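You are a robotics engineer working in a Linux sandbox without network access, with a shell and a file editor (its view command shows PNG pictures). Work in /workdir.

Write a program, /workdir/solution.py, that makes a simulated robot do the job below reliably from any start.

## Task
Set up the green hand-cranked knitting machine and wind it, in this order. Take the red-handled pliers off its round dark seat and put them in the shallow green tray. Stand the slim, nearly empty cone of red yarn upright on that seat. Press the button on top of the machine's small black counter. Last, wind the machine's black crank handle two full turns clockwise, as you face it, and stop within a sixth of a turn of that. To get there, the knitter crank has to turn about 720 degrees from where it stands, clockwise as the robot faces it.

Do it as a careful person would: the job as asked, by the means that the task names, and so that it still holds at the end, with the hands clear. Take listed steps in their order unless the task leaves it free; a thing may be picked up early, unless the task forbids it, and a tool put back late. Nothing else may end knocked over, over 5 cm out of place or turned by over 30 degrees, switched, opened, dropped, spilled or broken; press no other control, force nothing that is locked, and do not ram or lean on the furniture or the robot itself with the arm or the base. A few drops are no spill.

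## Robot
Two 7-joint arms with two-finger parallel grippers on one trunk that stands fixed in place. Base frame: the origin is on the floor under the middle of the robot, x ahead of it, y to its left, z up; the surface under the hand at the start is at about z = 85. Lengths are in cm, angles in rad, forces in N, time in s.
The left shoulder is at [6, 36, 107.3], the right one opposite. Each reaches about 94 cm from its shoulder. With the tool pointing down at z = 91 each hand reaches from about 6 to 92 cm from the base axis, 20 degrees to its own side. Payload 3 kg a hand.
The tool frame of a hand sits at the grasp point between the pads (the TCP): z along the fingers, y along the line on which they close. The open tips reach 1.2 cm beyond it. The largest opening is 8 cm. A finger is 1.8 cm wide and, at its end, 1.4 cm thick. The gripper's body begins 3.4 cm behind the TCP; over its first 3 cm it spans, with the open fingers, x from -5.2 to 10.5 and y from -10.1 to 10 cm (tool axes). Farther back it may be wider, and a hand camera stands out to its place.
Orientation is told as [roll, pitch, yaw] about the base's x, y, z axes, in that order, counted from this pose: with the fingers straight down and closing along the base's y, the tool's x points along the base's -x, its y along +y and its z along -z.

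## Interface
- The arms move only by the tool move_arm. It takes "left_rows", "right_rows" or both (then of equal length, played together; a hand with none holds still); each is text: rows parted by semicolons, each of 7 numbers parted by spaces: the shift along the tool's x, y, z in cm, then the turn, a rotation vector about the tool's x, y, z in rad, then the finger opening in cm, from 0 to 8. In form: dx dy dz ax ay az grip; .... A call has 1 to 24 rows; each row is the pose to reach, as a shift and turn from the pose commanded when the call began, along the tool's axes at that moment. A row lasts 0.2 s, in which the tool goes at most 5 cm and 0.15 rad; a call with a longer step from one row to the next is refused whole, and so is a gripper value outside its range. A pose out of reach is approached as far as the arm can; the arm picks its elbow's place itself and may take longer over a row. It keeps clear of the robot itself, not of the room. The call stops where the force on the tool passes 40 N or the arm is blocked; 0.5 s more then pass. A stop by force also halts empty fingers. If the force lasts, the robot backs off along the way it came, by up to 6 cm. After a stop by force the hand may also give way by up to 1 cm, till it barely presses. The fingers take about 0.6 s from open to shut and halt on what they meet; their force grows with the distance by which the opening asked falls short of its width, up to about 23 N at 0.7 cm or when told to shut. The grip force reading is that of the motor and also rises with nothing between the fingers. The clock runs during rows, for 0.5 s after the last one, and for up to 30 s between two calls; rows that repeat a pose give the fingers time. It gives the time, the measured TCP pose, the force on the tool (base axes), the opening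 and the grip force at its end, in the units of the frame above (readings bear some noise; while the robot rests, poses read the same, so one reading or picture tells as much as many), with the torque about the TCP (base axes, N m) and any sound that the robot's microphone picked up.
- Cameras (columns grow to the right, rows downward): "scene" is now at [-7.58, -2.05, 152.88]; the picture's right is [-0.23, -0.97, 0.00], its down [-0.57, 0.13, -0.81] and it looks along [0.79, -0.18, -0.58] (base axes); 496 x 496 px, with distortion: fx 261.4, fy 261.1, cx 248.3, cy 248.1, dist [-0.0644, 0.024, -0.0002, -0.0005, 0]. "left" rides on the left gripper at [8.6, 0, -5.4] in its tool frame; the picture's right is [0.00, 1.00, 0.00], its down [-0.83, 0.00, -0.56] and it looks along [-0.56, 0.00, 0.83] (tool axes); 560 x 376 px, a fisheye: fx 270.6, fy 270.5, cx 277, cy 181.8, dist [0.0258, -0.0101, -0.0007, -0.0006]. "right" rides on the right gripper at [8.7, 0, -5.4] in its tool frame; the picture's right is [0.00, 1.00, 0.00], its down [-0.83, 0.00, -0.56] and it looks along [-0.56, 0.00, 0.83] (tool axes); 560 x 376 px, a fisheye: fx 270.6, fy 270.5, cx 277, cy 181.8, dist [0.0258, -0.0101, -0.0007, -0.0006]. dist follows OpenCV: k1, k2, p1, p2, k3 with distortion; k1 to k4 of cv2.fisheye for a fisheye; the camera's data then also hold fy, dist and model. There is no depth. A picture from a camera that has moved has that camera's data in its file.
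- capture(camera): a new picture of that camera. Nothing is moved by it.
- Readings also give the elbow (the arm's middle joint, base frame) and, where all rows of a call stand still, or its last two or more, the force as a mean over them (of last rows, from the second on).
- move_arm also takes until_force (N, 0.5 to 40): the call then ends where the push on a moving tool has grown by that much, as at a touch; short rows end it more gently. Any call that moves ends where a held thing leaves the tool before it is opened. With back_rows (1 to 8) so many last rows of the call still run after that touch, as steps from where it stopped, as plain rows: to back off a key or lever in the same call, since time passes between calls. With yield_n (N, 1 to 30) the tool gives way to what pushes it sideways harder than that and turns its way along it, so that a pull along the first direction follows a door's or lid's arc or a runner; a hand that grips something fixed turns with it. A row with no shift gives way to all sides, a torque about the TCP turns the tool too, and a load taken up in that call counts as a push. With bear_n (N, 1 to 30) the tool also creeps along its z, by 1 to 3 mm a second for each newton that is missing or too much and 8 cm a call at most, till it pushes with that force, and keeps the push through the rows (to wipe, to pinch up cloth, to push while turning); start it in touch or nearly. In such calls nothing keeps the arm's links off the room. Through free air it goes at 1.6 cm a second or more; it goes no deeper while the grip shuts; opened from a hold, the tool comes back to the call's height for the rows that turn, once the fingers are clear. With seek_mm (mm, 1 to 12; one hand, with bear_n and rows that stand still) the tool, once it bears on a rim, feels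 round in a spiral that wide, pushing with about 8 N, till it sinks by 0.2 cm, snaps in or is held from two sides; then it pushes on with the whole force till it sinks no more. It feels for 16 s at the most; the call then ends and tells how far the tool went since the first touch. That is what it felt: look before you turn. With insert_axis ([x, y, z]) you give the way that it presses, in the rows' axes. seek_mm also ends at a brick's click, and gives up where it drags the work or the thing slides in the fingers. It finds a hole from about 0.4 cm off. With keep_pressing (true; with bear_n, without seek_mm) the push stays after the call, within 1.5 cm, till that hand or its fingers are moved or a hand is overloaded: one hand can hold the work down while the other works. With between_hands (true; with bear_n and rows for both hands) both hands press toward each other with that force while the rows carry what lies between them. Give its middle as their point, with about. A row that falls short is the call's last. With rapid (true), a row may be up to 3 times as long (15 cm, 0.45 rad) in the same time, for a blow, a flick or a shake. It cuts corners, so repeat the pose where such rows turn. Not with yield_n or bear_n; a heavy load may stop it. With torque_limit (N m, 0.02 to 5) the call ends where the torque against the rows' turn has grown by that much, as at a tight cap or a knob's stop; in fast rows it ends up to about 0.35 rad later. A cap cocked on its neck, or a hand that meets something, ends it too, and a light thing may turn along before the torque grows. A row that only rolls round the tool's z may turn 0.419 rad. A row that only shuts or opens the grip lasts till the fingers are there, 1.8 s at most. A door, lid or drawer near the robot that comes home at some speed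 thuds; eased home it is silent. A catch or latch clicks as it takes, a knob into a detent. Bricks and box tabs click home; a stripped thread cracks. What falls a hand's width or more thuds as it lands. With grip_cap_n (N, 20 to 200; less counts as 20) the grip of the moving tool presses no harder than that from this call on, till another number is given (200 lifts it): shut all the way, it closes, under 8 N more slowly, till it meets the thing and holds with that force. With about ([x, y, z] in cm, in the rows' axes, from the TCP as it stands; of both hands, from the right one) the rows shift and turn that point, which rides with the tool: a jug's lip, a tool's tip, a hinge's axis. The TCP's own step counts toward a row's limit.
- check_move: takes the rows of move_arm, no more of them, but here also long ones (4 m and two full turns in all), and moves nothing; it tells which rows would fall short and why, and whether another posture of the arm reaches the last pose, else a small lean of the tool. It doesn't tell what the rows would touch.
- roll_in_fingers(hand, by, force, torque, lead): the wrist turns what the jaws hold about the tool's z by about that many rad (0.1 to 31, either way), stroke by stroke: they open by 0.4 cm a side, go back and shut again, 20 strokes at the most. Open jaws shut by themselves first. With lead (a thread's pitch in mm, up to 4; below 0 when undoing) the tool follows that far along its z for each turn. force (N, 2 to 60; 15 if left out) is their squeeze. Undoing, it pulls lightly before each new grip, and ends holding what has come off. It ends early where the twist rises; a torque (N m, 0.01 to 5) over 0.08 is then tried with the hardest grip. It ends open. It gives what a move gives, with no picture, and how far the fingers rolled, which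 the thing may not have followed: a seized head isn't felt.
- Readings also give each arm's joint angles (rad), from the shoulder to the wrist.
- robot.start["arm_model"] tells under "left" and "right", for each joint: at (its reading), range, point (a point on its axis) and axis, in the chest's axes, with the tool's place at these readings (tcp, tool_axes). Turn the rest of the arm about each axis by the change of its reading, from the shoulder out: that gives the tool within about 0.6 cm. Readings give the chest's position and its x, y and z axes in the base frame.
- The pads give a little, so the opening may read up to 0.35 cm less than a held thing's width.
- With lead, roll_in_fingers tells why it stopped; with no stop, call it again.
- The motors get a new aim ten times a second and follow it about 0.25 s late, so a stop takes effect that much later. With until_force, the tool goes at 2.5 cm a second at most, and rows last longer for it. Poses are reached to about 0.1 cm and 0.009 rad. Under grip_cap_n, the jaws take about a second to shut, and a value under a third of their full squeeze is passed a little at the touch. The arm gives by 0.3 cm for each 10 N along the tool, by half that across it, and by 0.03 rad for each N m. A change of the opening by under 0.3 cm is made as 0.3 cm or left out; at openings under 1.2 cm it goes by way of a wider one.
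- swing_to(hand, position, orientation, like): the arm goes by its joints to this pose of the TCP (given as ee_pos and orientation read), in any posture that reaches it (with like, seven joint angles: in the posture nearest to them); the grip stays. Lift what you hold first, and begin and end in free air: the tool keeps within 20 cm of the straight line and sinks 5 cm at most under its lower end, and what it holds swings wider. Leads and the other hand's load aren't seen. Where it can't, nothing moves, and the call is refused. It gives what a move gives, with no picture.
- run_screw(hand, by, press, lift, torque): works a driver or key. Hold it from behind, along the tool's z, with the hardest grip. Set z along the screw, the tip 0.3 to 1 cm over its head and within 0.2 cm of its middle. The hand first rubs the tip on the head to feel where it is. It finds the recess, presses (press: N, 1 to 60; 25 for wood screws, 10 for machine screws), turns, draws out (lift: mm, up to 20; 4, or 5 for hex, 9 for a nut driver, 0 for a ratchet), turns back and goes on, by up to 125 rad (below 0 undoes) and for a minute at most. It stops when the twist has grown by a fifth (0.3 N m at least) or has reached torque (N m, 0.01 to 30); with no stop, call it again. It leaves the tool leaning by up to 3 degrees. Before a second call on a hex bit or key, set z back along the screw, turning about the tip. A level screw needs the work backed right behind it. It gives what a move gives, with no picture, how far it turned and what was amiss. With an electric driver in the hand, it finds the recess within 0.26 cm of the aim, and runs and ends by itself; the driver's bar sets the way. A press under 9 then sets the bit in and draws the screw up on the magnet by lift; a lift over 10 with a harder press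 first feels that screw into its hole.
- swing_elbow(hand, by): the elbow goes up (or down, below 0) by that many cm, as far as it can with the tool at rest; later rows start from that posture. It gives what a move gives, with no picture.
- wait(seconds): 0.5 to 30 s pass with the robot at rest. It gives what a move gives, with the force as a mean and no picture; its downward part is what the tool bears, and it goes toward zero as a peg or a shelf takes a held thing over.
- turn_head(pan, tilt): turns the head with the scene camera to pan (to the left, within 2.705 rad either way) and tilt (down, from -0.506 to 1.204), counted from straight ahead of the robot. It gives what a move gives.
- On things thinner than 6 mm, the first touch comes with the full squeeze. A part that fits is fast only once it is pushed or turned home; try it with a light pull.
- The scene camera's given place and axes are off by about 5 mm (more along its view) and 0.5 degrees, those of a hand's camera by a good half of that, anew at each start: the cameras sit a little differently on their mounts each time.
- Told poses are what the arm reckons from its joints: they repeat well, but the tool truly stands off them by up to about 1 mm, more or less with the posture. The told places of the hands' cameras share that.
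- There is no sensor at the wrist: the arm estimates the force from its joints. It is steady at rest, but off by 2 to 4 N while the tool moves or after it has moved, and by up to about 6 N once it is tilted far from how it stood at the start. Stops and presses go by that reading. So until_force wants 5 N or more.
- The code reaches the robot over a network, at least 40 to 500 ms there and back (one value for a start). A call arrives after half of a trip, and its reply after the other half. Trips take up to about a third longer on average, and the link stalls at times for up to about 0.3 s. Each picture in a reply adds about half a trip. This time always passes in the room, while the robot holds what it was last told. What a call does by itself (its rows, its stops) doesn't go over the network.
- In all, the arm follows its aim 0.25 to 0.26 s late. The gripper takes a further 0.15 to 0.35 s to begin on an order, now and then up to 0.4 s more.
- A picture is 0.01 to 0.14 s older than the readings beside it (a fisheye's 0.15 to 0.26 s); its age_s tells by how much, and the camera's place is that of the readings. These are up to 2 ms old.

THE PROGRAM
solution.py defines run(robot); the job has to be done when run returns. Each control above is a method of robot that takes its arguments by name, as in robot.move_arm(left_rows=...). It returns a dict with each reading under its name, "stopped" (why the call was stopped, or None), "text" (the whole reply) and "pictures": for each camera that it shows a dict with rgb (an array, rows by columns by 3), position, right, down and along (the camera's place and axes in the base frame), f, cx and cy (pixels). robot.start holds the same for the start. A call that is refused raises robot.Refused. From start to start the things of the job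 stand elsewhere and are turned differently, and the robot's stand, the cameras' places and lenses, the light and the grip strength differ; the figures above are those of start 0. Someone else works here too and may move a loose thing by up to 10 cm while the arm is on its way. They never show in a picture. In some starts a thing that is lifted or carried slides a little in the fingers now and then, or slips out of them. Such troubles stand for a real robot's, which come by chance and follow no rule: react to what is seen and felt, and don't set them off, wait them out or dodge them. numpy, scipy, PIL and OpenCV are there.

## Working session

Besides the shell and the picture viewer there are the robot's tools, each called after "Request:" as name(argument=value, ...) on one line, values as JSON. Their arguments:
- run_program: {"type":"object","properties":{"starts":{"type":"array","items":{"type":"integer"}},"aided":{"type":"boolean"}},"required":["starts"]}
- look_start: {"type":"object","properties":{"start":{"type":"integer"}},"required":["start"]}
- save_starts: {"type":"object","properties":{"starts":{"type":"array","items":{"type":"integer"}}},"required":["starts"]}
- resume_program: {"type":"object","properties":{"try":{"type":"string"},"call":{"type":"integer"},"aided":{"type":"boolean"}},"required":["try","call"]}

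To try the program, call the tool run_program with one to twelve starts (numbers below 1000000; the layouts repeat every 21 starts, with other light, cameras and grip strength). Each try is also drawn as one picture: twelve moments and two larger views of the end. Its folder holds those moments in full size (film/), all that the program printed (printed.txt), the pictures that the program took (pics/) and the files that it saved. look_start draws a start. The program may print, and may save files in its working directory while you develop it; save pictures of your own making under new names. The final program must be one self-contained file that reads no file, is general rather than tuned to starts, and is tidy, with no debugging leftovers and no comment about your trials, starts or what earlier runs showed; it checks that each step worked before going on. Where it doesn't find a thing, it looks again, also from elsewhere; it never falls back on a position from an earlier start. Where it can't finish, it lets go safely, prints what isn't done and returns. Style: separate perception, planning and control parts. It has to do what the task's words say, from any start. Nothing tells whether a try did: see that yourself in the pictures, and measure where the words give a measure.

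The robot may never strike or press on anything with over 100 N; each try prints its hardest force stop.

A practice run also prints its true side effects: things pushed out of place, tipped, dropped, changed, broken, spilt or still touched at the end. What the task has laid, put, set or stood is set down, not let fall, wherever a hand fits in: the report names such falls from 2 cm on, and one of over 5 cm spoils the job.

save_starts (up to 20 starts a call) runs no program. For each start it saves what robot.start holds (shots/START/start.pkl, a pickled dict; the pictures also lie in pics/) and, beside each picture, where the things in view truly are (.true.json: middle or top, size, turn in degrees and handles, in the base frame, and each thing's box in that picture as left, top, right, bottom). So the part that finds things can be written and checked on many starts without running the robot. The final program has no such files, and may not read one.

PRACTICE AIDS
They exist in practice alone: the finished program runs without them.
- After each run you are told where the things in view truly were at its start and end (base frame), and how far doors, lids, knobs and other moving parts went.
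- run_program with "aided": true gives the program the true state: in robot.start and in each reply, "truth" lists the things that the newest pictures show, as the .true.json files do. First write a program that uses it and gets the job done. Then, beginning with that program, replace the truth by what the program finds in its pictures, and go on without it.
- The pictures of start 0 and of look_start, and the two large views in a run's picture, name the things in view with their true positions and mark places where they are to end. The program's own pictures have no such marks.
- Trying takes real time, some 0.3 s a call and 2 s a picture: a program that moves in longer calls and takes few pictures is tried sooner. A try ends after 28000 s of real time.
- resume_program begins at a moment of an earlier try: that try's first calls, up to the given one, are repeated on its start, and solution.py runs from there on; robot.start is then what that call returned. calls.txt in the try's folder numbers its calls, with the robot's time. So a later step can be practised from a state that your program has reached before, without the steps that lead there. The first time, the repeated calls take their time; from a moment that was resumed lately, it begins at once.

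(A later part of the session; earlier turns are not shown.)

```bash
cd /workdir && cat src/e_job.py
```

```text
# =============================================================================
# The job
# =============================================================================

class Lookout:
    """Keeps the scene up to date, and moves head and hands to where they can see."""
    HEAD_AIMS = ((0.0, 0.72), (0.5, 0.72), (-0.5, 0.72), (0.0, 0.5), (0.0, 0.95))
    # Places in the machine's axes from which the hands' cameras cover the bench.
    SEARCH_SPOTS = ((-5, 0, 2), (-32, 22, 0), (-32, -8, 0), (-32, -38, 0), (0, 24, 0))

    def __init__(self, body, mover, scene):
        self.body, self.mover, self.scene = body, mover, scene
        self.forget_pliers()

    def forget_pliers(self):
        """The pliers may have moved: earlier pictures of them no longer count."""
        self.sightings, self.pliers_known = [], False

    def spot(self, name, view):
        """Look for the tray, cone or pliers in a picture; note its pose and tell whether that is now known."""
        scene = self.scene
        if name == "pliers":
            return self.spot_pliers(view)
        if name == "tray":
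            pose = scene.tray and find_tray(view, scene.tray) or find_tray(view)
        else:
            pose = find_cone(view, scene.machine, scene.cone)
        if pose:
            setattr(scene, name, pose)
        return pose is not None

    def spot_pliers(self, view):
        """Where the pliers may be propped up on something, it takes pictures from two places to know them."""
        scene = self.scene
        found = self.pliers_known and track_pliers(view, scene.pliers, scene.spread, scene.cone)
        if not found:
            found = find_pliers(view, scene.machine, scene.tray, scene.cone, scene.pliers)
            if found is None:
                return False
            others = [other for other in self.sightings if other.agrees(found)]
            self.sightings = others + [found] * (view.tool is not None)
            self.pliers_known = view.tool is not None and surely_level(view, found, scene.machine, scene.tray)
            others = sorted((other for other in others if other.parallax(found) > 0.2), key=found.parallax)
            if others and view.tool is not None and not self.pliers_known:
                found = fit_leaning_pliers([found, *others[-2:]], scene.machine, scene.tray)
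                self.pliers_known = found.convinces(0.52)
        scene.pliers, scene.spread = found.pose, found.spread
        return self.pliers_known

    def overviews(self):
        for pan, tilt in self.HEAD_AIMS:
            yield self.body.look_round(pan, tilt)

    def close_views(self, point, count=3, distance=28):
        """Pictures of a point by the hands' cameras, each from another place."""
        options = [(cost, hand, posture) for hand in HANDS
                   for cost, posture in self.mover.planner(hand).viewpoints(point, distance)]
        visited = []
        for _, hand, posture in sorted(options, key=lambda option: option[0]):
            eye = self.body.arms[hand].tool(posture)(CAMERA_PLACE)
            if len(visited) < count and all(np.linalg.norm(eye - place) > 8 for place in visited):
                visited.append(eye)
                if self.mover.go(hand, posture):
                    yield self.body.look(hand)

    def survey(self):
        """Find everything that the job needs, first from the head, then the machine from close by."""
        scene = self.scene
        for view in self.overviews():
            scene.machine = scene.machine or find_machine(view)
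            if scene.machine and all([getattr(scene, name) or self.spot(name, view) for name in ("cone", "tray")]):
                scene.crank = find_crank(view, scene.machine) or 0.0
                break
        if scene.machine is None:
            raise Unfinished("the knitting machine is not to be seen")
        self.search("cone")
        self.search("tray")
        for view in self.close_views(scene.machine((-3, -3, 2)), 4):
            if self.refine_machine(view):
                self.spot("pliers", view)
                break
        else:
            raise Unfinished("the machine's seat cannot be made out from close by")
        if not self.pliers_known:
            self.search("pliers")

    def refine_machine(self, view):
        scene = self.scene
        machine = refine_machine(view, scene.machine, cone_cover(scene.cone) + pliers_cover(scene.pliers))
        scene.machine = machine or scene.machine
        return machine is not None

    def tray_unmoved(self, view):
        """Whether a picture, even of a part of the tray only, agrees with its noted pose."""
        noted = self.scene.tray
        tray = find_tray(view, noted)
        return tray is not None and tray.distance(noted) < 2.0 and tray.angle(noted) < 0.12

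    def inspect(self, name):
        """Look from close by at the place where a thing was last."""
        pose = getattr(self.scene, name)
        point, distance = (pose(8 * Z), 30) if name == "cone" else (pose.p + 2 * Z, 28)
        return any(self.spot(name, view) for view in self.close_views(point, 3, distance))

    def search(self, name):
        """Find a thing: where it was last, then from the head, then all over the bench."""
        if getattr(self.scene, name) and self.inspect(name):
            return
        for hand in HANDS:
            self.mover.park(hand)
        sweep = (view for spot in self.SEARCH_SPOTS for view in self.close_views(self.scene.machine(spot), 1, 36))
        for view in itertools.chain(self.overviews(), sweep):
            before = getattr(self.scene, name)
            self.spot(name, view)
            if getattr(self.scene, name) is not before and self.inspect(name):
                return
        raise Unfinished(f"the {name} cannot be found")

    def hold_on_pliers(self, hand, hold):
        """The tool's pose in the axes of the pliers that it holds shut, near an expected one; None if not seen."""
        if abs(hold.p[1]) > 1.0:  # held by one handle, they are not shut
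            return None
        view = self.body.look(hand)
        pliers = find_held_pliers(view, view.tool * hold.inverse(), self.scene.cone)
        return pliers and pliers.inverse() * view.tool

    def crank(self, view, near):
        """Note the crank's angle, in the turn that is nearest to a given one; tell whether it was seen."""
        angle = find_crank(view, self.scene.machine)
        if angle is not None:
            self.scene.crank = near + wrap(angle - near)
        return angle is not None


class Job:
    """The steps of the job. Each one checks its outcome, tries again, and raises Unfinished at last."""
    ATTEMPTS = 20
    WINDING = 4 * np.pi
    EMPTY = 0.6  # shut fingers that read less than this hold nothing

    def __init__(self, robot):
        self.scene, self.body = Scene(), Body(robot)
        self.mover = Mover(self.body, self.scene)
        self.lookout = Lookout(self.body, self.mover, self.scene)
        self.fallen = False  # whether the thing being moved was last let fall, not set down
        self.unsteady = 0    # goes in a row at which it has offered no steady grip

    def steps(self):
        return [("look over the bench", self.prepare),
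                ("put the pliers in the tray", lambda: self.bring(PLIERS)),
                ("stand the cone on the seat", lambda: self.bring(CONE)),
                ("press the counter's button", self.press_button),
                ("wind the crank two turns", self.wind),
                ("check that everything is still in place", self.check)]

    def prepare(self):
        self.mover.fold_arms()
        self.lookout.survey()

    # ---- pliers and cone

    def bring(self, cargo):
        """Set a thing down in its place, and see that it is there. One that falls into place is set down anew."""
        self.fallen, self.unsteady = False, 0
        for attempt in range(self.ATTEMPTS):
            plan = self.plan_for(cargo, attempt)
            if plan is None:
                self.scene.snags = ()
            landed = plan is not None and self.handle(cargo, *plan)
            self.review(cargo, plan and plan[0], landed)
            if cargo.arrived(self.scene) and not (self.fallen and plan and attempt < self.ATTEMPTS - 1):
                return
        raise Unfinished(f"the {cargo.name} could not be put in place")

    def plan_for(self, cargo, attempt):
        """How to carry a thing to its place; where it offers no steady grip, it is first shifted elsewhere."""
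        plan = self.mover.best_plan(lambda planner: planner.transfer(cargo), attempt)
        steady = plan is not None and not plan[2].sag
        if cargo.arrived(self.scene):
            return plan if steady else None
        self.unsteady = 0 if steady else self.unsteady + 1
        if plan is None or (not steady and cargo.better_shifted(self.scene, self.unsteady)):
            plan = self.mover.best_plan(lambda planner: planner.shift(cargo), attempt) or plan
        return plan or self.mover.best_plan(lambda planner: planner.transfer(cargo, spare=-0.4), attempt)

    def review(self, cargo, hand, landed):
        """See where a thing is after a go at it; where that is not as expected, look more closely."""
        lookout, scene = self.lookout, self.scene
        view = hand and self.body.look(hand)
        seen = view and lookout.spot(cargo.name, view) and landed == cargo.arrived(scene)
        if cargo is PLIERS and scene.pliers.distance(scene.tray) < 24:
            if not (seen and landed and lookout.tray_unmoved(view)):
                lookout.search("tray")
        if not seen:
            lookout.search(cargo.name)

    def handle(self, cargo, hand, posture, grip, way=None):
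        """Take a thing and carry it, or shift it along a given way; tells whether it was set down in its place."""
        body, landed = self.body, False
        body.set_fingers(hand, OPEN)
        if not self.mover.go(hand, posture):
            return False
        if self.grasp(hand, cargo, grip):
            if way or self.holds(hand, grip):
                if way:
                    self.tow(hand, [body.tool(hand) * pose for pose in way])
                else:
                    landed, grip = self.carry(hand, cargo, grip)
                self.fallen = body.held_width(hand) < self.EMPTY
                rest = self.resting_under(hand, grip) * grip.hold
                if not (landed or self.fallen) and body.tool(hand).p[2] > rest.p[2] + 1:
                    body.lower(hand, rest)
            setattr(self.scene, cargo.name, self.resting_under(hand, grip))
        self.let_go(hand, cargo, grip)
        return landed and not self.fallen

    def grasp(self, hand, cargo, grip):
        """Come at a thing in stages, looking at each, and shut the fingers; False if it is not as planned."""
        body = self.body
        tool = getattr(self.scene, cargo.name) * grip.reach
        for stage in range(2):
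            body.reach(hand, cargo.stations(tool)[stage])
            view = body.look(hand)
            if stage and cargo is PLIERS and not view.shows(self.scene.pliers(PLIERS.HANDLES)):
                break
            if not self.lookout.spot(cargo.name, view):
                return False
            expected, tool = tool, getattr(self.scene, cargo.name) * grip.reach
            if tool.distance(expected) > 2.0 or tool.angle(expected) > 0.2:
                return False
        self.lookout.forget_pliers()
        body.set_fingers(hand, grip.opening)
        near = tool.backed(1.0)
        body.follow(hand, line(body.tool(hand), near, 0.5) + line(near, tool, 0.2), until_force=7)
        if body.tool(hand).distance(tool) > cargo.leeway:
            if cargo is PLIERS:
                tips = np.array([(0, side * (grip.opening / 2 + 0.7), FINGER_REACH + 0.4, 0.4) for side in (1, -1)])
                self.scene.snags += (along([body.tool(hand)], tips)[0],)
            return False
        self.scene.snags = ()
        if grip.rakes:
            return True
        body.close_on(hand, grip.width)
        return body.held_width(hand) > self.EMPTY

    def holds(self, hand, grip):
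        width = self.body.held_width(hand)
        return width > self.EMPTY and abs(width - grip.width) < 1.2

    def tow(self, hand, path):
        """Take a pinched thing along a path; go on if it only rolls onto its narrow side between the fingers."""
        body = self.body
        width = body.gap(hand)
        if not body.follow(hand, path) and self.EMPTY < body.held_width(hand) < width - 0.5:
            body.follow(hand, path[np.argmin([pose.distance(body.tool(hand)) for pose in path]):])

    def carry(self, hand, cargo, grip):
        """Take what the hand holds to its place and set it down; gives whether it got there, and the grip."""
        body, convey = self.body, self.convey_cone
        if cargo is PLIERS:
            seen = not grip.sag and self.lookout.hold_on_pliers(hand, grip.hold)
            convey = partial(self.convey_pliers, taken=seen or grip.hold)
        for attempt in range(6):
            planner = self.mover.planner(hand, attempt)
            legs = planner.delivery(cargo, grip, body.tool(hand))
            if legs is None:
                if self.hoist(hand, cargo, grip, planner):
                    continue
                break
            up, across, down = legs
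            over, grip = convey(hand, grip, up, across)
            if not self.holds(hand, grip):
                break
            if not over:
                continue
            if cargo is CONE:
                body.lower(hand, down[-1])
                return True, grip
            if self.land_pliers(hand, grip, down[-1]):
                return True, grip
            if not (self.holds(hand, grip) and self.sight_tray(hand)):
                break
        return False, grip

    def convey_pliers(self, hand, grip, up, across, taken):
        """Carry the pliers up to the tray, and over its rim unless they hang otherwise than was allowed for.

        Gives whether they went all the way, and the grip as it is now.
        """
        body = self.body
        beside = self.mover.planner(hand).short_of_tray(across, grip.load)
        if not (body.follow(hand, up) and body.follow(hand, across[:beside])):
            return False, grip
        hold = self.lookout.hold_on_pliers(hand, taken)
        sag = PLIERS.sag(grip, taken, hold) if hold else grip.sag
        if abs(sag - grip.sag) > 0.6:
            return False, replace(grip, sag=sag)
        return body.follow(hand, across[beside:]), grip

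    def land_pliers(self, hand, grip, tool):
        """Lower the pliers into the tray, if that is where it was; tells whether they got down to its floor."""
        if not self.lookout.tray_unmoved(self.body.look(hand)):
            return False
        self.body.lower(hand, tool, early=min(grip.sag, 2.0))
        return self.body.tool(hand).p[2] < tool.p[2] + 1.3 + grip.sag / 2

    def sight_tray(self, hand):
        """Find the tray anew from higher up, with the pliers in hand; tells whether it was seen."""
        for height in (17, 25):
            self.mover.rise(hand, max(BENCH_Z + height - self.body.tool(hand).p[2], 0))
            if self.lookout.spot("tray", self.body.look(hand)):
                return True
        return any(self.lookout.spot("tray", view) for view in self.lookout.overviews())

    def convey_cone(self, hand, grip, up, across):
        """Carry the cone in short stretches, for as long as it stays put between the fingers.

        Gives whether it went all the way, and the grip as it is now.
        """
        body = self.body
        width = body.held_width(hand)
        for stretch in [up] + [across[i:i + 4] for i in range(0, len(across), 4)]:
            went = body.follow(hand, stretch)
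            if body.held_width(hand) < self.EMPTY:
                return False, grip
            view = body.look(hand)
            assumed = view.tool * grip.hold.inverse()
            cone = find_held_cone(view, assumed) or assumed.backed((width - view.gap) / CONE_TAPER)
            if not went or cone.distance(assumed) > 1.2:
                return False, replace(grip, hold=cone.inverse() * view.tool)
        return True, grip

    def hoist(self, hand, cargo, grip, planner):
        """Swing a thing to over its place, where the arm cannot go there on a level path."""
        landings = planner.landings(cargo, grip, self.body.tool(hand))
        if not landings:
            return False
        self.mover.rise(hand, 10)
        return (self.holds(hand, grip) and self.mover.travel(hand, landings[0][2], grip.load, (cargo.name,))
                and self.holds(hand, grip))

    def resting_under(self, hand, grip):
        """The pose that the thing in hand has once it is lowered straight onto what is under it."""
        pose = self.body.tool(hand) * grip.hold.inverse()
        spheres = carried(grip.shape, pose.p, pose.R)
        level = surface_under(pose.p, self.scene.machine, self.scene.tray)
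        return pose.moved((level - (spheres[:, 2] - spheres[:, 3]).min()) * Z)

    def let_go(self, hand, cargo, grip):
        """Open and withdraw; fingers that have lost the thing withdraw first, so as not to stir it."""
        body = self.body
        if body.opening[hand] == 0 and body.gap(hand) > self.EMPTY:
            body.set_fingers(hand, grip.release)
        way_out = cargo.approach(body.tool(hand))[-2::-1]
        if self.mover.planner(hand).room(cargo.name).clearance(along(way_out, HAND_SPHERES)).min() > 0:
            body.follow(hand, way_out)
        else:
            self.mover.rise(hand, 10)
        body.set_fingers(hand, OPEN)

    # ---- button

    def press_button(self):
        body, planned = self.body, self.scene.machine(BUTTON)
        for attempt in range(4):
            plan = self.mover.best_plan(lambda planner: planner.press(planned), attempt)
            if plan is None:
                continue
            hand, posture, tool = plan
            body.set_fingers(hand, OPEN)
            if not self.mover.go(hand, posture):
                continue
            body.reach(hand, tool.moved(9 * Z))
            button = find_button(body.look(hand), self.scene.machine)
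            if button is not None:
                tool = tool.moved((button - planned) / 2)
            body.set_fingers(hand, 0.0)
            body.reach(hand, tool.moved(0.6 * Z), 1.5, until_force=8)
            clicked = body.push_down(hand, 1.8, 30)
            body.reach(hand, tool.moved(9 * Z))
            if clicked:
                return
        raise Unfinished("the button did not click")

    # ---- crank

    def wind(self):
        body, scene, goal = self.body, self.scene, None
        for attempt in range(self.ATTEMPTS):
            remaining = self.WINDING if goal is None else goal - scene.crank
            for span in remaining / np.array([1, 2, 4]):
                if plan := self.mover.best_plan(lambda planner: planner.winding(scene.crank, span), attempt):
                    break
            else:
                continue
            hand, posture, fork = plan
            body.set_fingers(hand, Fork.GAP)
            if not self.mover.go(hand, posture):
                continue
            expected = scene.crank
            body.reach(hand, fork.waiting(expected))
            if not self.lookout.crank(body.look(hand), expected):
                continue
            if goal is None:
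                goal = scene.crank + self.WINDING
            if abs(scene.crank - expected) < 0.3:
                self.turn_crank(hand, fork, goal if span == remaining else scene.crank + span)
            if goal - scene.crank < 0.35:
                return
        raise Unfinished("the crank could not be wound all the way")

    def turn_crank(self, hand, fork, stop):
        """Wind toward an angle, stroke by stroke, for as long as the handle is seen to come along."""
        body, scene = self.body, self.scene
        if body.follow(hand, fork.entry(scene.crank), until_force=8):
            for start, end in fork.strokes(scene.crank, stop):
                if body.follow(hand, fork.reset(body.tool(hand), start, end)):
                    body.follow(hand, fork.stroke(start, end))
                scene.crank = (start + end) / 2
                if not self.lookout.crank(body.look(hand), scene.crank) or abs(scene.crank - end) > 0.3:
                    break
        body.follow(hand, fork.exit(body.tool(hand)))
        self.lookout.crank(body.look(hand), scene.crank)

    # ---- the end

    def check(self):
        """Look the bench over once more, and put back what has left its place."""
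        for cargo in (PLIERS, CONE):
            self.clear_hands()
            put = getattr(self.scene, cargo.name)
            view = self.body.look_round(bearing(put.p), 0.72)
            self.lookout.spot(cargo.name, view)
            if getattr(self.scene, cargo.name).distance(put) > 4:
                self.lookout.search(cargo.name)
                if not cargo.arrived(self.scene):
                    self.bring(cargo)

    def clear_hands(self):
        """Set down whatever a hand still holds, and park both arms."""
        body = self.body
        for hand in HANDS:
            if body.opening[hand] == 0 and body.gap(hand) > self.EMPTY:
                tool = body.tool(hand)
                body.lower(hand, tool.moved((BENCH_Z + 2 - tool.p[2]) * Z))
                body.set_fingers(hand, OPEN)
                self.mover.rise(hand, 12)
            self.mover.park(hand)


def run(robot):
    job = Job(robot)
    steps = job.steps()
    for number, (_, step) in enumerate(steps):
        try:
            step()
        except (Unfinished, robot.Refused) as reason:
            print(f"Stopped: {reason}. Not done: " + "; ".join(name for name, _ in steps[number:]) + ".")
            break
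    if job.scene.machine is not None:
        job.clear_hands()
```

```bash
cd /workdir && sed -n 1,470p src/c_plan.py
```

```text
# =============================================================================
# Planning: arm kinematics, clearances, and the moves of each step
# =============================================================================

@dataclass
class Scene:
    """What is known of the bench."""
    machine: Pose = None
    tray: Pose = None
    cone: Pose = None
    pliers: Pose = None
    spread: float = 0.0  # of the pliers' handles
    crank: float = 0.0
    snags: tuple = ()    # spheres where the fingers have met something unforeseen


UPPER_ARM, FOREARM, WRIST = np.array([(8.25, 0, 31.6), (-8.25, 0, 38.4), (-8.8, 0, 20.7)])
PARKED = np.array([-0.55, -0.7, 0.0, 2.2, 0.0, 1.64, 0.0])
JOINT_COST = np.array([1.0, 1.0, 0.8, 0.7, 0.6, 0.5, 0.25])
WORK_SPACE = np.array([(6.0, -92.0, 60.0), (130.0, 92.0, 175.0)])  # that the hands do not leave
CAMERA_PLACE = np.array([8.6, 0.0, -5.4])
FINGER_REACH, OPEN = 1.2, 8.0

# Spheres that cover the arm, by link and in its axes, and the gripper, in the tool's axes.
LINK_SPHERES = {
    2: np.vstack([beads((0, 0, 10), (0, 0, 22), 2, 7.0), beads((8.25, -5, 31.6), (8.25, 5, 31.6), 2, 7.0)]),
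    3: beads((-8.25, 0, 9), (-8.25, 0, 21), 3, 6.8),
    4: np.vstack([beads((0, y, -11), (0, y, 0), 3, 5.0) for y in (-7.5, 7.5)] + [(0, 0, 0, 6.0)]),
}
HAND_SPHERES = np.vstack(
    [beads((x, -9.2, -4.3), (x, 9.2, -4.3), 9, 0.9) for x in (-1.2, 1.2)]
    + [beads((0, -8, z), (0, 8, z), 6, 2.4) for z in (-6.0, -9.5)]
    + [beads((0, -6.5, -12.3), (0, 6.5, -12.3), 2, 2.6), beads((0, 0, -13), (0, 0, -25), 4, 5.0),
       beads((-4.8, -1.1, -4.9), (-4.8, 1.1, -4.9), 3, 0.6), (-4.0, 0, -6.8, 1.8),
       (9.0, 0, -6.4, 2.1), (5.5, 0, -8.0, 1.6)])


def finger_spheres(gap):
    shape = [(x, y, 0.85, 0.35) for x in (-0.55, 0.55) for y in (0.35, 1.05)]
    shape += [(0, 0.9, -0.6, 0.9), (0, 1.5, -2.4, 1.1)]
    return np.array([(x, side * (gap / 2 + y), z, r) for x, y, z, r in shape for side in (-1, 1)])


def carried(spheres, places, axes):
    """Spheres given in a moving frame, at each of its places and axes."""
    centres = places[..., None, :] + spheres[:, :3] @ np.swapaxes(axes, -1, -2)
    return np.concatenate([centres, np.broadcast_to(spheres[:, 3:], centres.shape[:-1] + (1,))], -1)


def along(path, spheres):
    return carried(spheres, np.array([pose.p for pose in path]), np.array([pose.R for pose in path]))


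def gap_between(these, those):
    return (cdist(these[:, :3], those[:, :3]) - these[:, 3:] - those[:, 3]).min()


def line(start, end, step=2.5, turn_step=0.11):
    """Evenly spaced poses after start, up to end."""
    twist = rotvec(start.R.T @ end.R)
    count = int(max(1, np.ceil(start.distance(end) / step), np.ceil(np.linalg.norm(twist) / turn_step)))
    return [Pose(start.p + t * (end.p - start.p), start.R @ rotation(t * twist))
            for t in np.arange(1, count + 1) / count]


class Arm:
    """Kinematics of one arm; joint angles may come as arrays of postures."""

    def __init__(self, hand, model, chest):
        self.hand, self.sign = hand, np.sign(model["axis"][0][2])
        self.shoulder = np.array(chest) + model["point"][0]
        self.low, self.high = np.array(model["range"]).T

    def links(self, q):
        """Place and axes of each link; the last is the tool."""
        place, axes, links = np.broadcast_to(self.shoulder, q.shape[:-1] + (3,)), np.eye(3), []
        for joint, offset in enumerate((None, None, None, UPPER_ARM, FOREARM, None, WRIST)):
            if offset is not None:
                place = place + axes @ offset
            axes = axes @ (turn(1, q[..., joint]) if joint % 2 else turn(2, self.sign * q[..., joint]))
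            links.append((place, axes))
        return links

    def tool(self, q):
        return Pose(*self.links(q)[-1])

    def spheres(self, q, extra=None):
        """Spheres that cover the arm, and those given in the tool's axes."""
        links = self.links(q)
        parts = [carried(spheres, *links[i]) for i, spheres in LINK_SPHERES.items()]
        return np.concatenate(parts + ([] if extra is None else [carried(extra, *links[-1])]), -2)

    def slack(self, q):
        """How far the nearest joint is from its limit, or the elbow from being stretched."""
        return np.minimum(np.minimum(q - self.low, self.high - q).min(-1), q[..., 3] - 0.5)

    def postures(self, pose, spacing=0.06):
        """All postures that reach a pose, one set for each of a row of angles of the last joint."""
        q7 = np.arange(self.low[6], self.high[6], spacing)
        hand = pose.R @ turn(2, -self.sign * q7)
        reach = pose.p - hand @ WRIST - self.shoulder
        upper, fore = np.linalg.norm(UPPER_ARM), np.linalg.norm(FOREARM)
        bend = ((reach ** 2).sum(1) - upper ** 2 - fore ** 2) / (2 * upper * fore)
        q4 = np.arccos(UPPER_ARM @ FOREARM / upper / fore) + np.arccos(np.clip(bend, -1, 1))
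        in_fore, in_hand = turn(1, -q4) @ UPPER_ARM + FOREARM, np.einsum("nji,nj->ni", hand, reach)
        pitch = in_fore[:, 2] / np.hypot(in_hand[:, 0], in_hand[:, 2])
        found = []
        for wrist, flip in itertools.product((1, -1), repeat=2):
            q6 = wrist * np.arccos(np.clip(pitch, -1, 1)) - np.arctan2(in_hand[:, 0], in_hand[:, 2])
            roll = bearing(in_fore.T) - bearing(np.einsum("nij,nj->in", turn(1, q6), in_hand))
            m = hand @ turn(1, -q6) @ turn(2, -roll) @ turn(1, -q4)
            q = np.column_stack([self.sign * np.arctan2(flip * m[:, 1, 2], flip * m[:, 0, 2]),
                                 flip * np.arccos(np.clip(m[:, 2, 2], -1, 1)),
                                 self.sign * np.arctan2(flip * m[:, 2, 1], -flip * m[:, 2, 0]),
                                 q4, self.sign * roll, q6, q7])
            middle = (self.low + self.high) / 2
            q = wrap(q - middle) + middle
            found.append(q[(np.abs(bend) < 1) & (np.abs(pitch) < 1) & (self.slack(q) > 0.1)])
        return np.vstack(found)

    def follow(self, q, path):
        """The postures through which the arm goes along a path, and for which starts it keeps up."""
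        trail, good = [q], np.ones(len(q), bool)
        for pose in path:
            for _ in range(3):
                links = self.links(q)
                place, axes = links[-1]
                hinges = [m[..., 1] if i % 2 else self.sign * m[..., 2] for i, (_, m) in enumerate(links)]
                hinges, levers = np.stack(hinges, -1), np.stack([place - p for p, _ in links], -1)
                jacobian = np.concatenate([np.cross(hinges, levers, axis=1) / 100, hinges], 1)
                error = np.hstack([(pose.p - place) / 100, np.cross(axes, pose.R[None], axis=1).sum(-1) / 2])
                square = jacobian @ np.swapaxes(jacobian, 1, 2) + 1e-5 * np.eye(6)
                q = q + (np.swapaxes(jacobian, 1, 2) @ np.linalg.solve(square, error[..., None]))[..., 0]
            good &= (np.abs(error).max(1) < 0.003) & (self.slack(q) > 0.08) & (np.abs(q - trail[-1]).max(1) < 0.4)
            trail.append(q)
            if not good.any():
                break
        return np.array(trail), good


def aimed(heading, tilt, camera_over):
    """Tool axes tilted from straight down toward a heading, the fingers closing level."""
    return turn(2, heading) @ turn(1, -tilt) @ FINGERS_DOWN @ turn(2, np.pi * camera_over)


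def resting(axes, point, level, gap=OPEN):
    """The tool pose whose open fingertips stand about a point, just above a surface."""
    tips = carried(finger_spheres(gap), np.zeros(3), axes)
    x, y, _ = point - 0.7 * axes[:, 2]
    return Pose((x, y, level + 0.2 - (tips[:, 2] - tips[:, 3]).min()), axes)


@dataclass(frozen=True)
class Grip:
    """A way to take a thing. The poses are the tool's, in the thing's own axes."""
    reach: Pose        # where the open fingers go
    hold: Pose         # once they are shut, which may settle the thing between them
    opening: float     # to come with
    release: float     # opening that lets go
    width: float       # of what lies between the shut pads
    shape: np.ndarray  # spheres that cover the held thing, in its own axes
    sag: float = 0.0   # by which it may hang lower than that

    @property
    def rakes(self):
        """Whether the fingers come shut and only draw the thing along."""
        return self.opening == 0

    @property
    def stroke(self):
        """Spheres that cover the fingers on their way from open to shut, in the tool's axes."""
        return np.vstack([finger_spheres(gap) for gap in np.linspace(self.opening, self.width, 4)])

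    @property
    def load(self):
        """The held thing's spheres in the tool's axes."""
        return np.column_stack([self.hold.local(self.shape[:, :3]), self.shape[:, 3]])


class Cargo:
    """A thing to be carried."""
    name: str
    heights: tuple  # over the seat, at which it may be carried
    leeway: float   # by which the hand may stop short of a grip

    def stations(self, tool):
        """The poses at which the hand stops to look on its way to a grip, far ones first."""
        raise NotImplementedError

    def grips(self, scene):
        """(cost, grip) pairs for carrying it."""
        raise NotImplementedError

    def pinches(self, scene, shoulder):
        """(cost, grip) pairs that are good enough for shifting it."""
        raise NotImplementedError

    def pulls(self, scene):
        """Lengths by which it may be shifted."""
        raise NotImplementedError

    def propped(self, scene):
        """Whether it rests on something that it has to be lifted off."""
        return False

    def better_shifted(self, scene, goes):
        """Whether to shift it first, where for so many goes in a row it offers only grips in which it may sag."""
        return goes % 4 > 0

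    def righting(self, scene):
        """The turn to give it while it is shifted."""
        return np.eye(3)

    def hardship(self, pose, scene, shoulder, room):
        """How hard it is to take at a pose."""
        raise NotImplementedError

    def least_gain(self, scene):
        """By how much a shift has to lessen that to be worth it."""
        return 1.0

    def goals(self, scene, grip):
        """(cost, pose) pairs at which it is in its place."""
        raise NotImplementedError

    def arrived(self, scene):
        raise NotImplementedError

    def approach(self, tool, step=2.0):
        stops = [*self.stations(tool), tool]
        return stops[:1] + [pose for a, b in zip(stops, stops[1:]) for pose in line(a, b, step)]


class Pliers(Cargo):
    name, heights, leeway = "pliers", (3.0, 5.0, 9.0, 18.0), 0.6
    HANDLES = np.array([(x, side * y, z) for x, y, z, _ in PLIERS_HANDLE for side in (1, -1)])
    # Where they can be gripped, best first: cost, x, and the halves that lie between the pads.
    SITES = ((0.0, 0.2, (1, -1)), (2.0, -2.0, (1, -1)), (4.0, -4.0, (1, -1)),
             *((cost, x, (side,)) for cost, x in ((4.5, -1.0), (5.0, -3.0), (6.5, -5.5)) for side in (1, -1)))
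    # Where they can be pinched to shift them: cost, x, the most skew, the opening to come with.
    PINCHES = ((0.0, 4.8, 0.95, OPEN), (0.8, 5.8, 0.95, OPEN), (1.0, 5.4, 0.25, 4.6),
               (0.0, -0.3, 0.4, OPEN), (0.0, -4.5, 0.35, OPEN), (0.2, -6.5, 0.38, OPEN))
    # Propped up, they are best lifted by the jaws: that holds both halves however they roll in the fingers.
    PROPPED_PINCHES = ((0.0, 6.5, 0.3, OPEN), (1.0, 6.5, 0.2, 4.6), (6.0, -0.3, 0.2, OPEN), (6.0, -4.5, 0.2, OPEN))
    # What the fingers and the hand need beside them for the best grip.
    ELBOW_ROOM = np.array([(0, side * y, z, r) for y, z, r in ((4, 1.7, 0), (8.5, 8, 2.5)) for side in (1, -1)])
    # Points over the ground that they may cover once they are let go and settle.
    FOOTPRINT = np.array(list(itertools.product(np.linspace(-11, 11, 9), np.linspace(-6, 6, 5), [3.0], [0.0])))

    def stations(self, tool):
        return [tool.backed(way).moved(way * Z) for way in (6.0, 2.0)]

    def pulls(self, scene):
        return (22, 17, 13, 9) if self.propped(scene) else (7, 4)

    def propped(self, scene):
        return not is_level(scene.pliers)

    def better_shifted(self, scene, goes):
        """Propped pliers hardly are: pinched at one end, they may hook what they lie on with the other."""
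        return super().better_shifted(scene, goes) != self.propped(scene)

    @staticmethod
    def section(x, side, spread):
        """The sphere that covers one half at some place along it."""
        if x > PLIERS_HEAD[0][0]:
            radius = np.interp(x, *zip(*PLIERS_HEAD)) / 2
            y = -radius
        else:
            xs, ys, _, radii = np.array(PLIERS_HANDLE[::-1]).T
            y, radius = np.interp(x, xs, ys), np.interp(x, xs, radii)
        return np.array([*pliers_half(side, spread)((x, side * y, 0)), radius])

    def shape(self, spread):
        places = [*np.linspace(-8.05, 0.9, 10), *np.linspace(2.3, 8.2, 8)]
        return np.array([self.section(x, side, spread) for x in places for side in (1, -1)])

    def grips(self, scene):
        """From above, across both halves, which shuts the pliers, or across one handle."""
        pliers = scene.pliers
        unrolled = turn(2, pliers.yaw) @ turn(1, -np.arcsin(pliers.R[2, 0]))
        for site_cost, x, sides in self.SITES:
            shuts = len(sides) == 2
            spread = 0.0 if shuts else scene.spread
            lying, held = (np.array([self.section(x, side, s) for side in sides]) for s in (scene.spread, spread))
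            span, width = (np.ptp(spheres[:, 1]) + 2 * spheres[0, 3] for spheres in (lying, held))
            site, contacts, shape = held[:, :3].mean(0), pliers(lying[:, :3]), self.shape(spread)
            frame = Pose((*contacts.mean(0)[:2], contacts[:, 2].min()), unrolled) * Pose(-site)
            depths, sag = [PLIERS_RISE], 2.0 * (abs(x) > 1) if shuts else 6.0
            if self.propped(scene):
                depths, sag = (1.8, 1.3, 0.9, 0.5), min(4 + 2 * abs(x) + 2 * (not shuts), 12)
                if shuts:  # between the pads, leaning pliers tend to roll on edge
                    site_cost += 14 * max(abs(pliers.R[2, 1]) - 0.2, 0) + 0.8 * abs(x)
            openings = [opening for opening in (span + 3.2, span + 1.3) if opening < OPEN + 2]
            for depth, opening, pitch, roll, over in itertools.product(
                    depths, np.minimum(openings, OPEN), np.radians(np.arange(-36, 37, 6)),
                    np.radians([0, -4, 4]), (True, False)):
                hold = resting(turn(0, roll) @ aimed(0, pitch, over), site, -depth, opening)
                cost = 2.5 * abs(pitch) + 20 * abs(roll) + 0.8 * (opening < span + 2) + 1.5 * (depths[0] - depth) ** 2
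                yield site_cost + cost, Grip(pliers.inverse() * frame * hold, hold, opening,
                                             min(opening, width + 1.5), width, shape, sag)

    def pinches(self, scene, shoulder):
        """Also askew and far from their middle; the fingers turn the pliers as they shut."""
        pliers, shape, propped = scene.pliers, self.shape(0.0), self.propped(scene)
        for (site_cost, site, most_skew, opening), share, half_turn, pitch, roll, over in itertools.product(
                self.PROPPED_PINCHES if propped else self.PINCHES, (0, -0.5, 0.5, -0.65, 0.65, -0.8, 0.8, -1, 1),
                (0, np.pi), np.radians([0, 15, 25, 35, 42, 47, 51]), np.radians([0, -3, 3, -6, 6]), (True, False)):
            point, skew = pliers(site * X), share * most_skew
            if abs(wrap(pliers.yaw + skew + half_turn - bearing(point - shoulder))) < (1.3 if pitch else np.pi / 2):
                level = max(point[2] - PLIERS_RISE - 0.6 * propped, surface_under(point, scene.machine, scene.tray))
                axes = turn(2, pliers.yaw + skew + half_turn) @ turn(0, roll) @ aimed(0, pitch, over)
                pinch = resting(axes, point, level, opening)
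                pinched = Pose(point, turn(2, skew) @ pliers.R) * Pose(-site * X)
                _, y, _, radius = self.section(site, 1, 0.0)
                width, sag = 2 * (abs(y) + radius), 6.0 * (propped and site < PLIERS_HEAD[0][0])
                yield (site_cost + 1.5 * share ** 2 + pitch + 100 * roll ** 2,
                       Grip(pliers.inverse() * pinch, pinched.inverse() * pinch,
                            opening, min(opening, width + 1.5 if propped else 6.2), width, shape, sag))
        if not propped and np.hypot(*(pliers.p - shoulder)[:2]) > 82:
            yield from self.rakes(scene, shoulder)

    def rakes(self, scene, shoulder):
        """The shut fingertips hooked behind the nearer handle, for pliers that lie crosswise and barely in reach."""
        pliers, shape = scene.pliers, self.shape(scene.spread)
        side = np.sign(pliers.local(shoulder)[1])
        across = -side * pliers.R[:, 1]
        for site, bite, skew, pitch in itertools.product(
                (-2.0, -3.5, -5.0), (1.2, 0.9, 0.6, 0.3), (0, -0.2, 0.2, -0.4, 0.4), np.radians(np.arange(25, 56, 5))):
            *handle, radius = self.section(site, side, scene.spread)
            on_handle = Pose(pliers(handle) + 1.1 * abs(skew) * across, aimed(bearing(across) + skew, pitch, True))
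            rake = pliers.inverse() * on_handle * Pose((radius + 1.5, 0, bite - FINGER_REACH))
            yield 2.3 - 0.1 * site - bite + pitch / 2 + abs(skew), Grip(rake, rake, 0.0, 0.0, 0.0, shape)

    def righting(self, scene):
        """Level lengthwise, and rolled back as far as the hand may lean, so that they settle on the same face."""
        pliers = scene.pliers
        roll = np.arctan2(pliers.R[2, 1], pliers.R[2, 2])
        return turn(2, pliers.yaw) @ turn(0, roll - np.clip(roll, -0.35, 0.35)) @ pliers.R.T

    def hardship(self, pose, scene, shoulder, room):
        remoteness = max(np.hypot(*(pose.p - shoulder)[:2]) - 62, 0)
        askew = abs(wrap(2 * (bearing(pose.p - shoulder) - pose.yaw))) / 2
        balance = scene.machine.local(pose(X))[:2]
        astride_seat = max(2.5 - abs(np.hypot(*balance) - SEAT_RADIUS), 0)
        astride_plate = max(3.5 - abs(max(*(PLATE[0][:2] - balance), *(balance - PLATE[1][:2]))), 0)
        crowding = max(2 - room.clearance(carried(self.ELBOW_ROOM, pose.p, turn(2, pose.yaw))), 0)
        if self.propped(scene):
            ground = carried(self.FOOTPRINT, np.append(pose.p[:2], room.floor), turn(2, pose.yaw))
            crowding += 10 * np.maximum(3 - room.clearance(ground[:, None]), 0).mean()
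        return 0.3 * remoteness + 3 * askew * min(remoteness / 5, 1) + astride_seat + 1.5 * (astride_plate + crowding)

    def least_gain(self, scene):
        """Wide open, they gain enough from the pinch, which shuts them."""
        return -1.0 if scene.spread > 0.4 else 1.0

    @staticmethod
    def sag(grip, before, now):
        """How much lower they hang in one hold than in an earlier one."""
        points = grip.shape[:, :3]
        return max((points - before(now.local(points)))[:, 2].max(), 0.0)

    def goals(self, scene, grip):
        """On the tray's floor; the more room round them, the cheaper."""
        tips = along([grip.hold], finger_spheres(grip.release))[0]
        height = TRAY_FLOOR + max(PLIERS_RISE, 0.2 - (tips[:, 2] - tips[:, 3]).min())
        for yaw, half_turn in itertools.product(np.radians([0, -18, 18, -27, 27]), (0, np.pi)):
            spheres = carried(grip.shape, np.zeros(3), turn(2, yaw + half_turn))
            low, high = (spheres[:, :2] - spheres[:, 3:]).min(0), (spheres[:, :2] + spheres[:, 3:]).max(0)
            spare = (TRAY_INNER - (high - low) / 2).min()
            if spare > 0.4:
                yield 4 * (1.3 - spare), scene.tray * Pose.flat(*(-(low + high) / 2), height, yaw + half_turn)

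    def arrived(self, scene):
        """Within the tray's walls, under its rim, and with neither end caught up on a wall."""
        in_tray = scene.tray.local(scene.pliers(self.shape(scene.spread)[:, :3]))
        return (np.abs(in_tray) < (*np.add(TRAY_INNER, 0.4), TRAY_RIM - 0.8)).all() and abs(scene.pliers.R[2, 0]) < 0.08


class Cone(Cargo):
    name, heights, leeway = "cone", (2.0, 4.0, 8.0, 14.0), 1.1
    # The tool's tilt from the cone's axis, and how far below the top it can grip at that tilt.
    SITES = ((1.45, 5.0), (1.3, 4.0), (1.1, 2.9), (0.85, 2.1), (1.66, 5.0))
    # Where it can be pinched to shift it: height, the tool's tilts, whether the camera is toward its top.
    PINCHES = ((0.1, (1.9, 2.1, 2.3, 2.5), True), (15.8, (0.45, 0.65, 0.85, 1.1, 1.45), False),
               (15.8, (1.1, 1.45, 1.75, 1.95), True))
    SHAPE = np.vstack([(0, 0, z, cone_radius(z) - 0.1) for z in (4, 6.5, 9, 11.5, 13.5)]
                      + [np.column_stack([rings([(z, r)], count=10), np.full(10, s)])
                         for z, r, s in ((0.8, 2.9, 0.8), (14.8, 1.8, 0.8), (16.9, 1.35, 0.5))])

    def stations(self, tool):
        sideways = np.hypot(*tool.R[:2, 2]) ** 2
        return [tool.backed(back).moved(up * sideways * Z) for back, up in ((10.0, 10.0), (6.5, 1.5))]

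    def pulls(self, scene):
        return 11, 6

    @staticmethod
    def headings(cone):
        """The sides of the cone from which the hand may come; a fallen one has its upper side at zero."""
        if upright(cone):
            return np.arange(0, 6.2, np.pi / 8)
        return 0, -0.12, 0.12, -0.25, 0.25, -0.4, 0.4, -0.55, 0.55, -0.9, 0.9

    def grips(self, scene):
        """On the upper yarn, as deep as the hand allows."""
        short, cameras, openings = (0.0, [True], [OPEN]) if upright(scene.cone) else (0.4, [True, False], [OPEN, 7.0])
        for (tilt, depth), heading, over, opening in itertools.product(
                self.SITES, self.headings(scene.cone), cameras, openings):
            tool = Pose((CONE_HEIGHT - depth) * Z, aimed(heading, tilt, over)).backed(short)
            yield (0.6 * (5 - depth) + 2 * max(tilt - 1.5, 0) + 3 * (not over),
                   Grip(tool, tool, opening, OPEN, 2 * cone_radius(CONE_HEIGHT - max(depth, 2.6)), self.SHAPE))

    def pinches(self, scene, shoulder):
        """At either end."""
        for height, tilts, over in self.PINCHES:
            for tilt, heading in itertools.product(tilts, self.headings(scene.cone)):
                tool = Pose(height * Z, aimed(heading, tilt, over))
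                yield (abs(tool.R[0, 1]) + 0.5 * abs(tilt - np.pi / 2),
                       Grip(tool, tool, OPEN, OPEN, 2 * cone_radius(height), self.SHAPE))

    def hardship(self, pose, scene, shoulder, room):
        site = pose((CONE_HEIGHT - 5) * Z)
        remoteness = max(np.hypot(*(site - shoulder)[:2]) - 62, 0)
        crowding = max(16 - room.clearance(np.array([(*site[:2], room.floor + h, 0) for h in (17, 25)])), 0)
        by_counter = max(10 - np.hypot(*(site - scene.machine(BUTTON))[:2]), 0)
        return 0.3 * remoteness + 0.6 * crowding + 0.6 * by_counter

    def goals(self, scene, grip):
        for yaw in np.arange(0, 6.2, np.pi / 12):
            yield 0.0, scene.machine * Pose.flat(0, 0, SEAT_TOP, yaw)

    def arrived(self, scene):
        return upright(scene.cone) and np.hypot(*scene.machine.local(scene.cone.p)[:2]) < 2.2


PLIERS, CONE = Pliers(), Cone()


class Room:
    """Everything that one arm has to keep clear of, as boxes, upright drums, rods and spheres."""

    def __init__(self, scene, other_arm, without=()):
        m = scene.machine
        self.floor = m.p[2]
        self.boxes = [(m, *PLATE), (m, *GEARBOX), (m, *BOARD), (m, *WINDER),
                      (m, np.array(COUNTER[0]) - 0.2, np.array(COUNTER[1]) + 0.2),
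                      (m, (22, -80, 0), (60, 200, 10)),  # the bench's back rail
                      (m, (-45, NEIGHBOUR_Y + 4, 0), (60, 200, 26)), (m, (-18, NEIGHBOUR_Y, 0), (60, 200, 60))]
        self.drums = [(m((*HEAD_AXIS, 0)), *drum) for drum in HEAD_DRUMS] + [(m.p, 0, SEAT_TOP, SEAT_RADIUS)]
        self.rods = [(m(a), m(b), 1.5) for a, b in zip(MAST, MAST[1:])] + [(*m(WINDER_CRANK), 2.8)]
        self.bodies = [other_arm, *scene.snags]
        if "button" not in without:
            self.drums.append((m(BUTTON * (1, 1, 0)), 0, BUTTON[2], 1.3))
        if "crank" not in without:
            root = m(handle_point(scene.crank, HANDLE_ROOT))
            self.rods += [(m(handle_point(scene.crank, HANDLE_END + 1)), root, 2.0),
                          (root, m((HANDLE_ROOT, *CRANK_AXIS)), 2.0)]
        if scene.tray is not None:
            (a, b), (c, d) = np.array(TRAY_INNER) - 0.1, np.array(TRAY_OUTER) + 0.2
            self.boxes += [(scene.tray, (*low, 0), (*high, TRAY_RIM)) for low, high in
                           (((a, -d), (c, d)), ((-c, -d), (-a, d)), ((-c, b), (c, d)), ((-c, -d), (c, -b)))]
        for name, shape in (("pliers", PLIERS.shape(scene.spread)), ("cone", CONE.SHAPE)):
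            if (pose := getattr(scene, name)) and name not in without:
                self.bodies.append(carried(shape, pose.p, pose.R))

    def clearance(self, spheres):
        """The smallest gap between each set of spheres and the room."""
        shape, points = spheres.shape[:-1], spheres[..., :3].reshape(-1, 3)
        gap = points[:, 2] - self.floor
```

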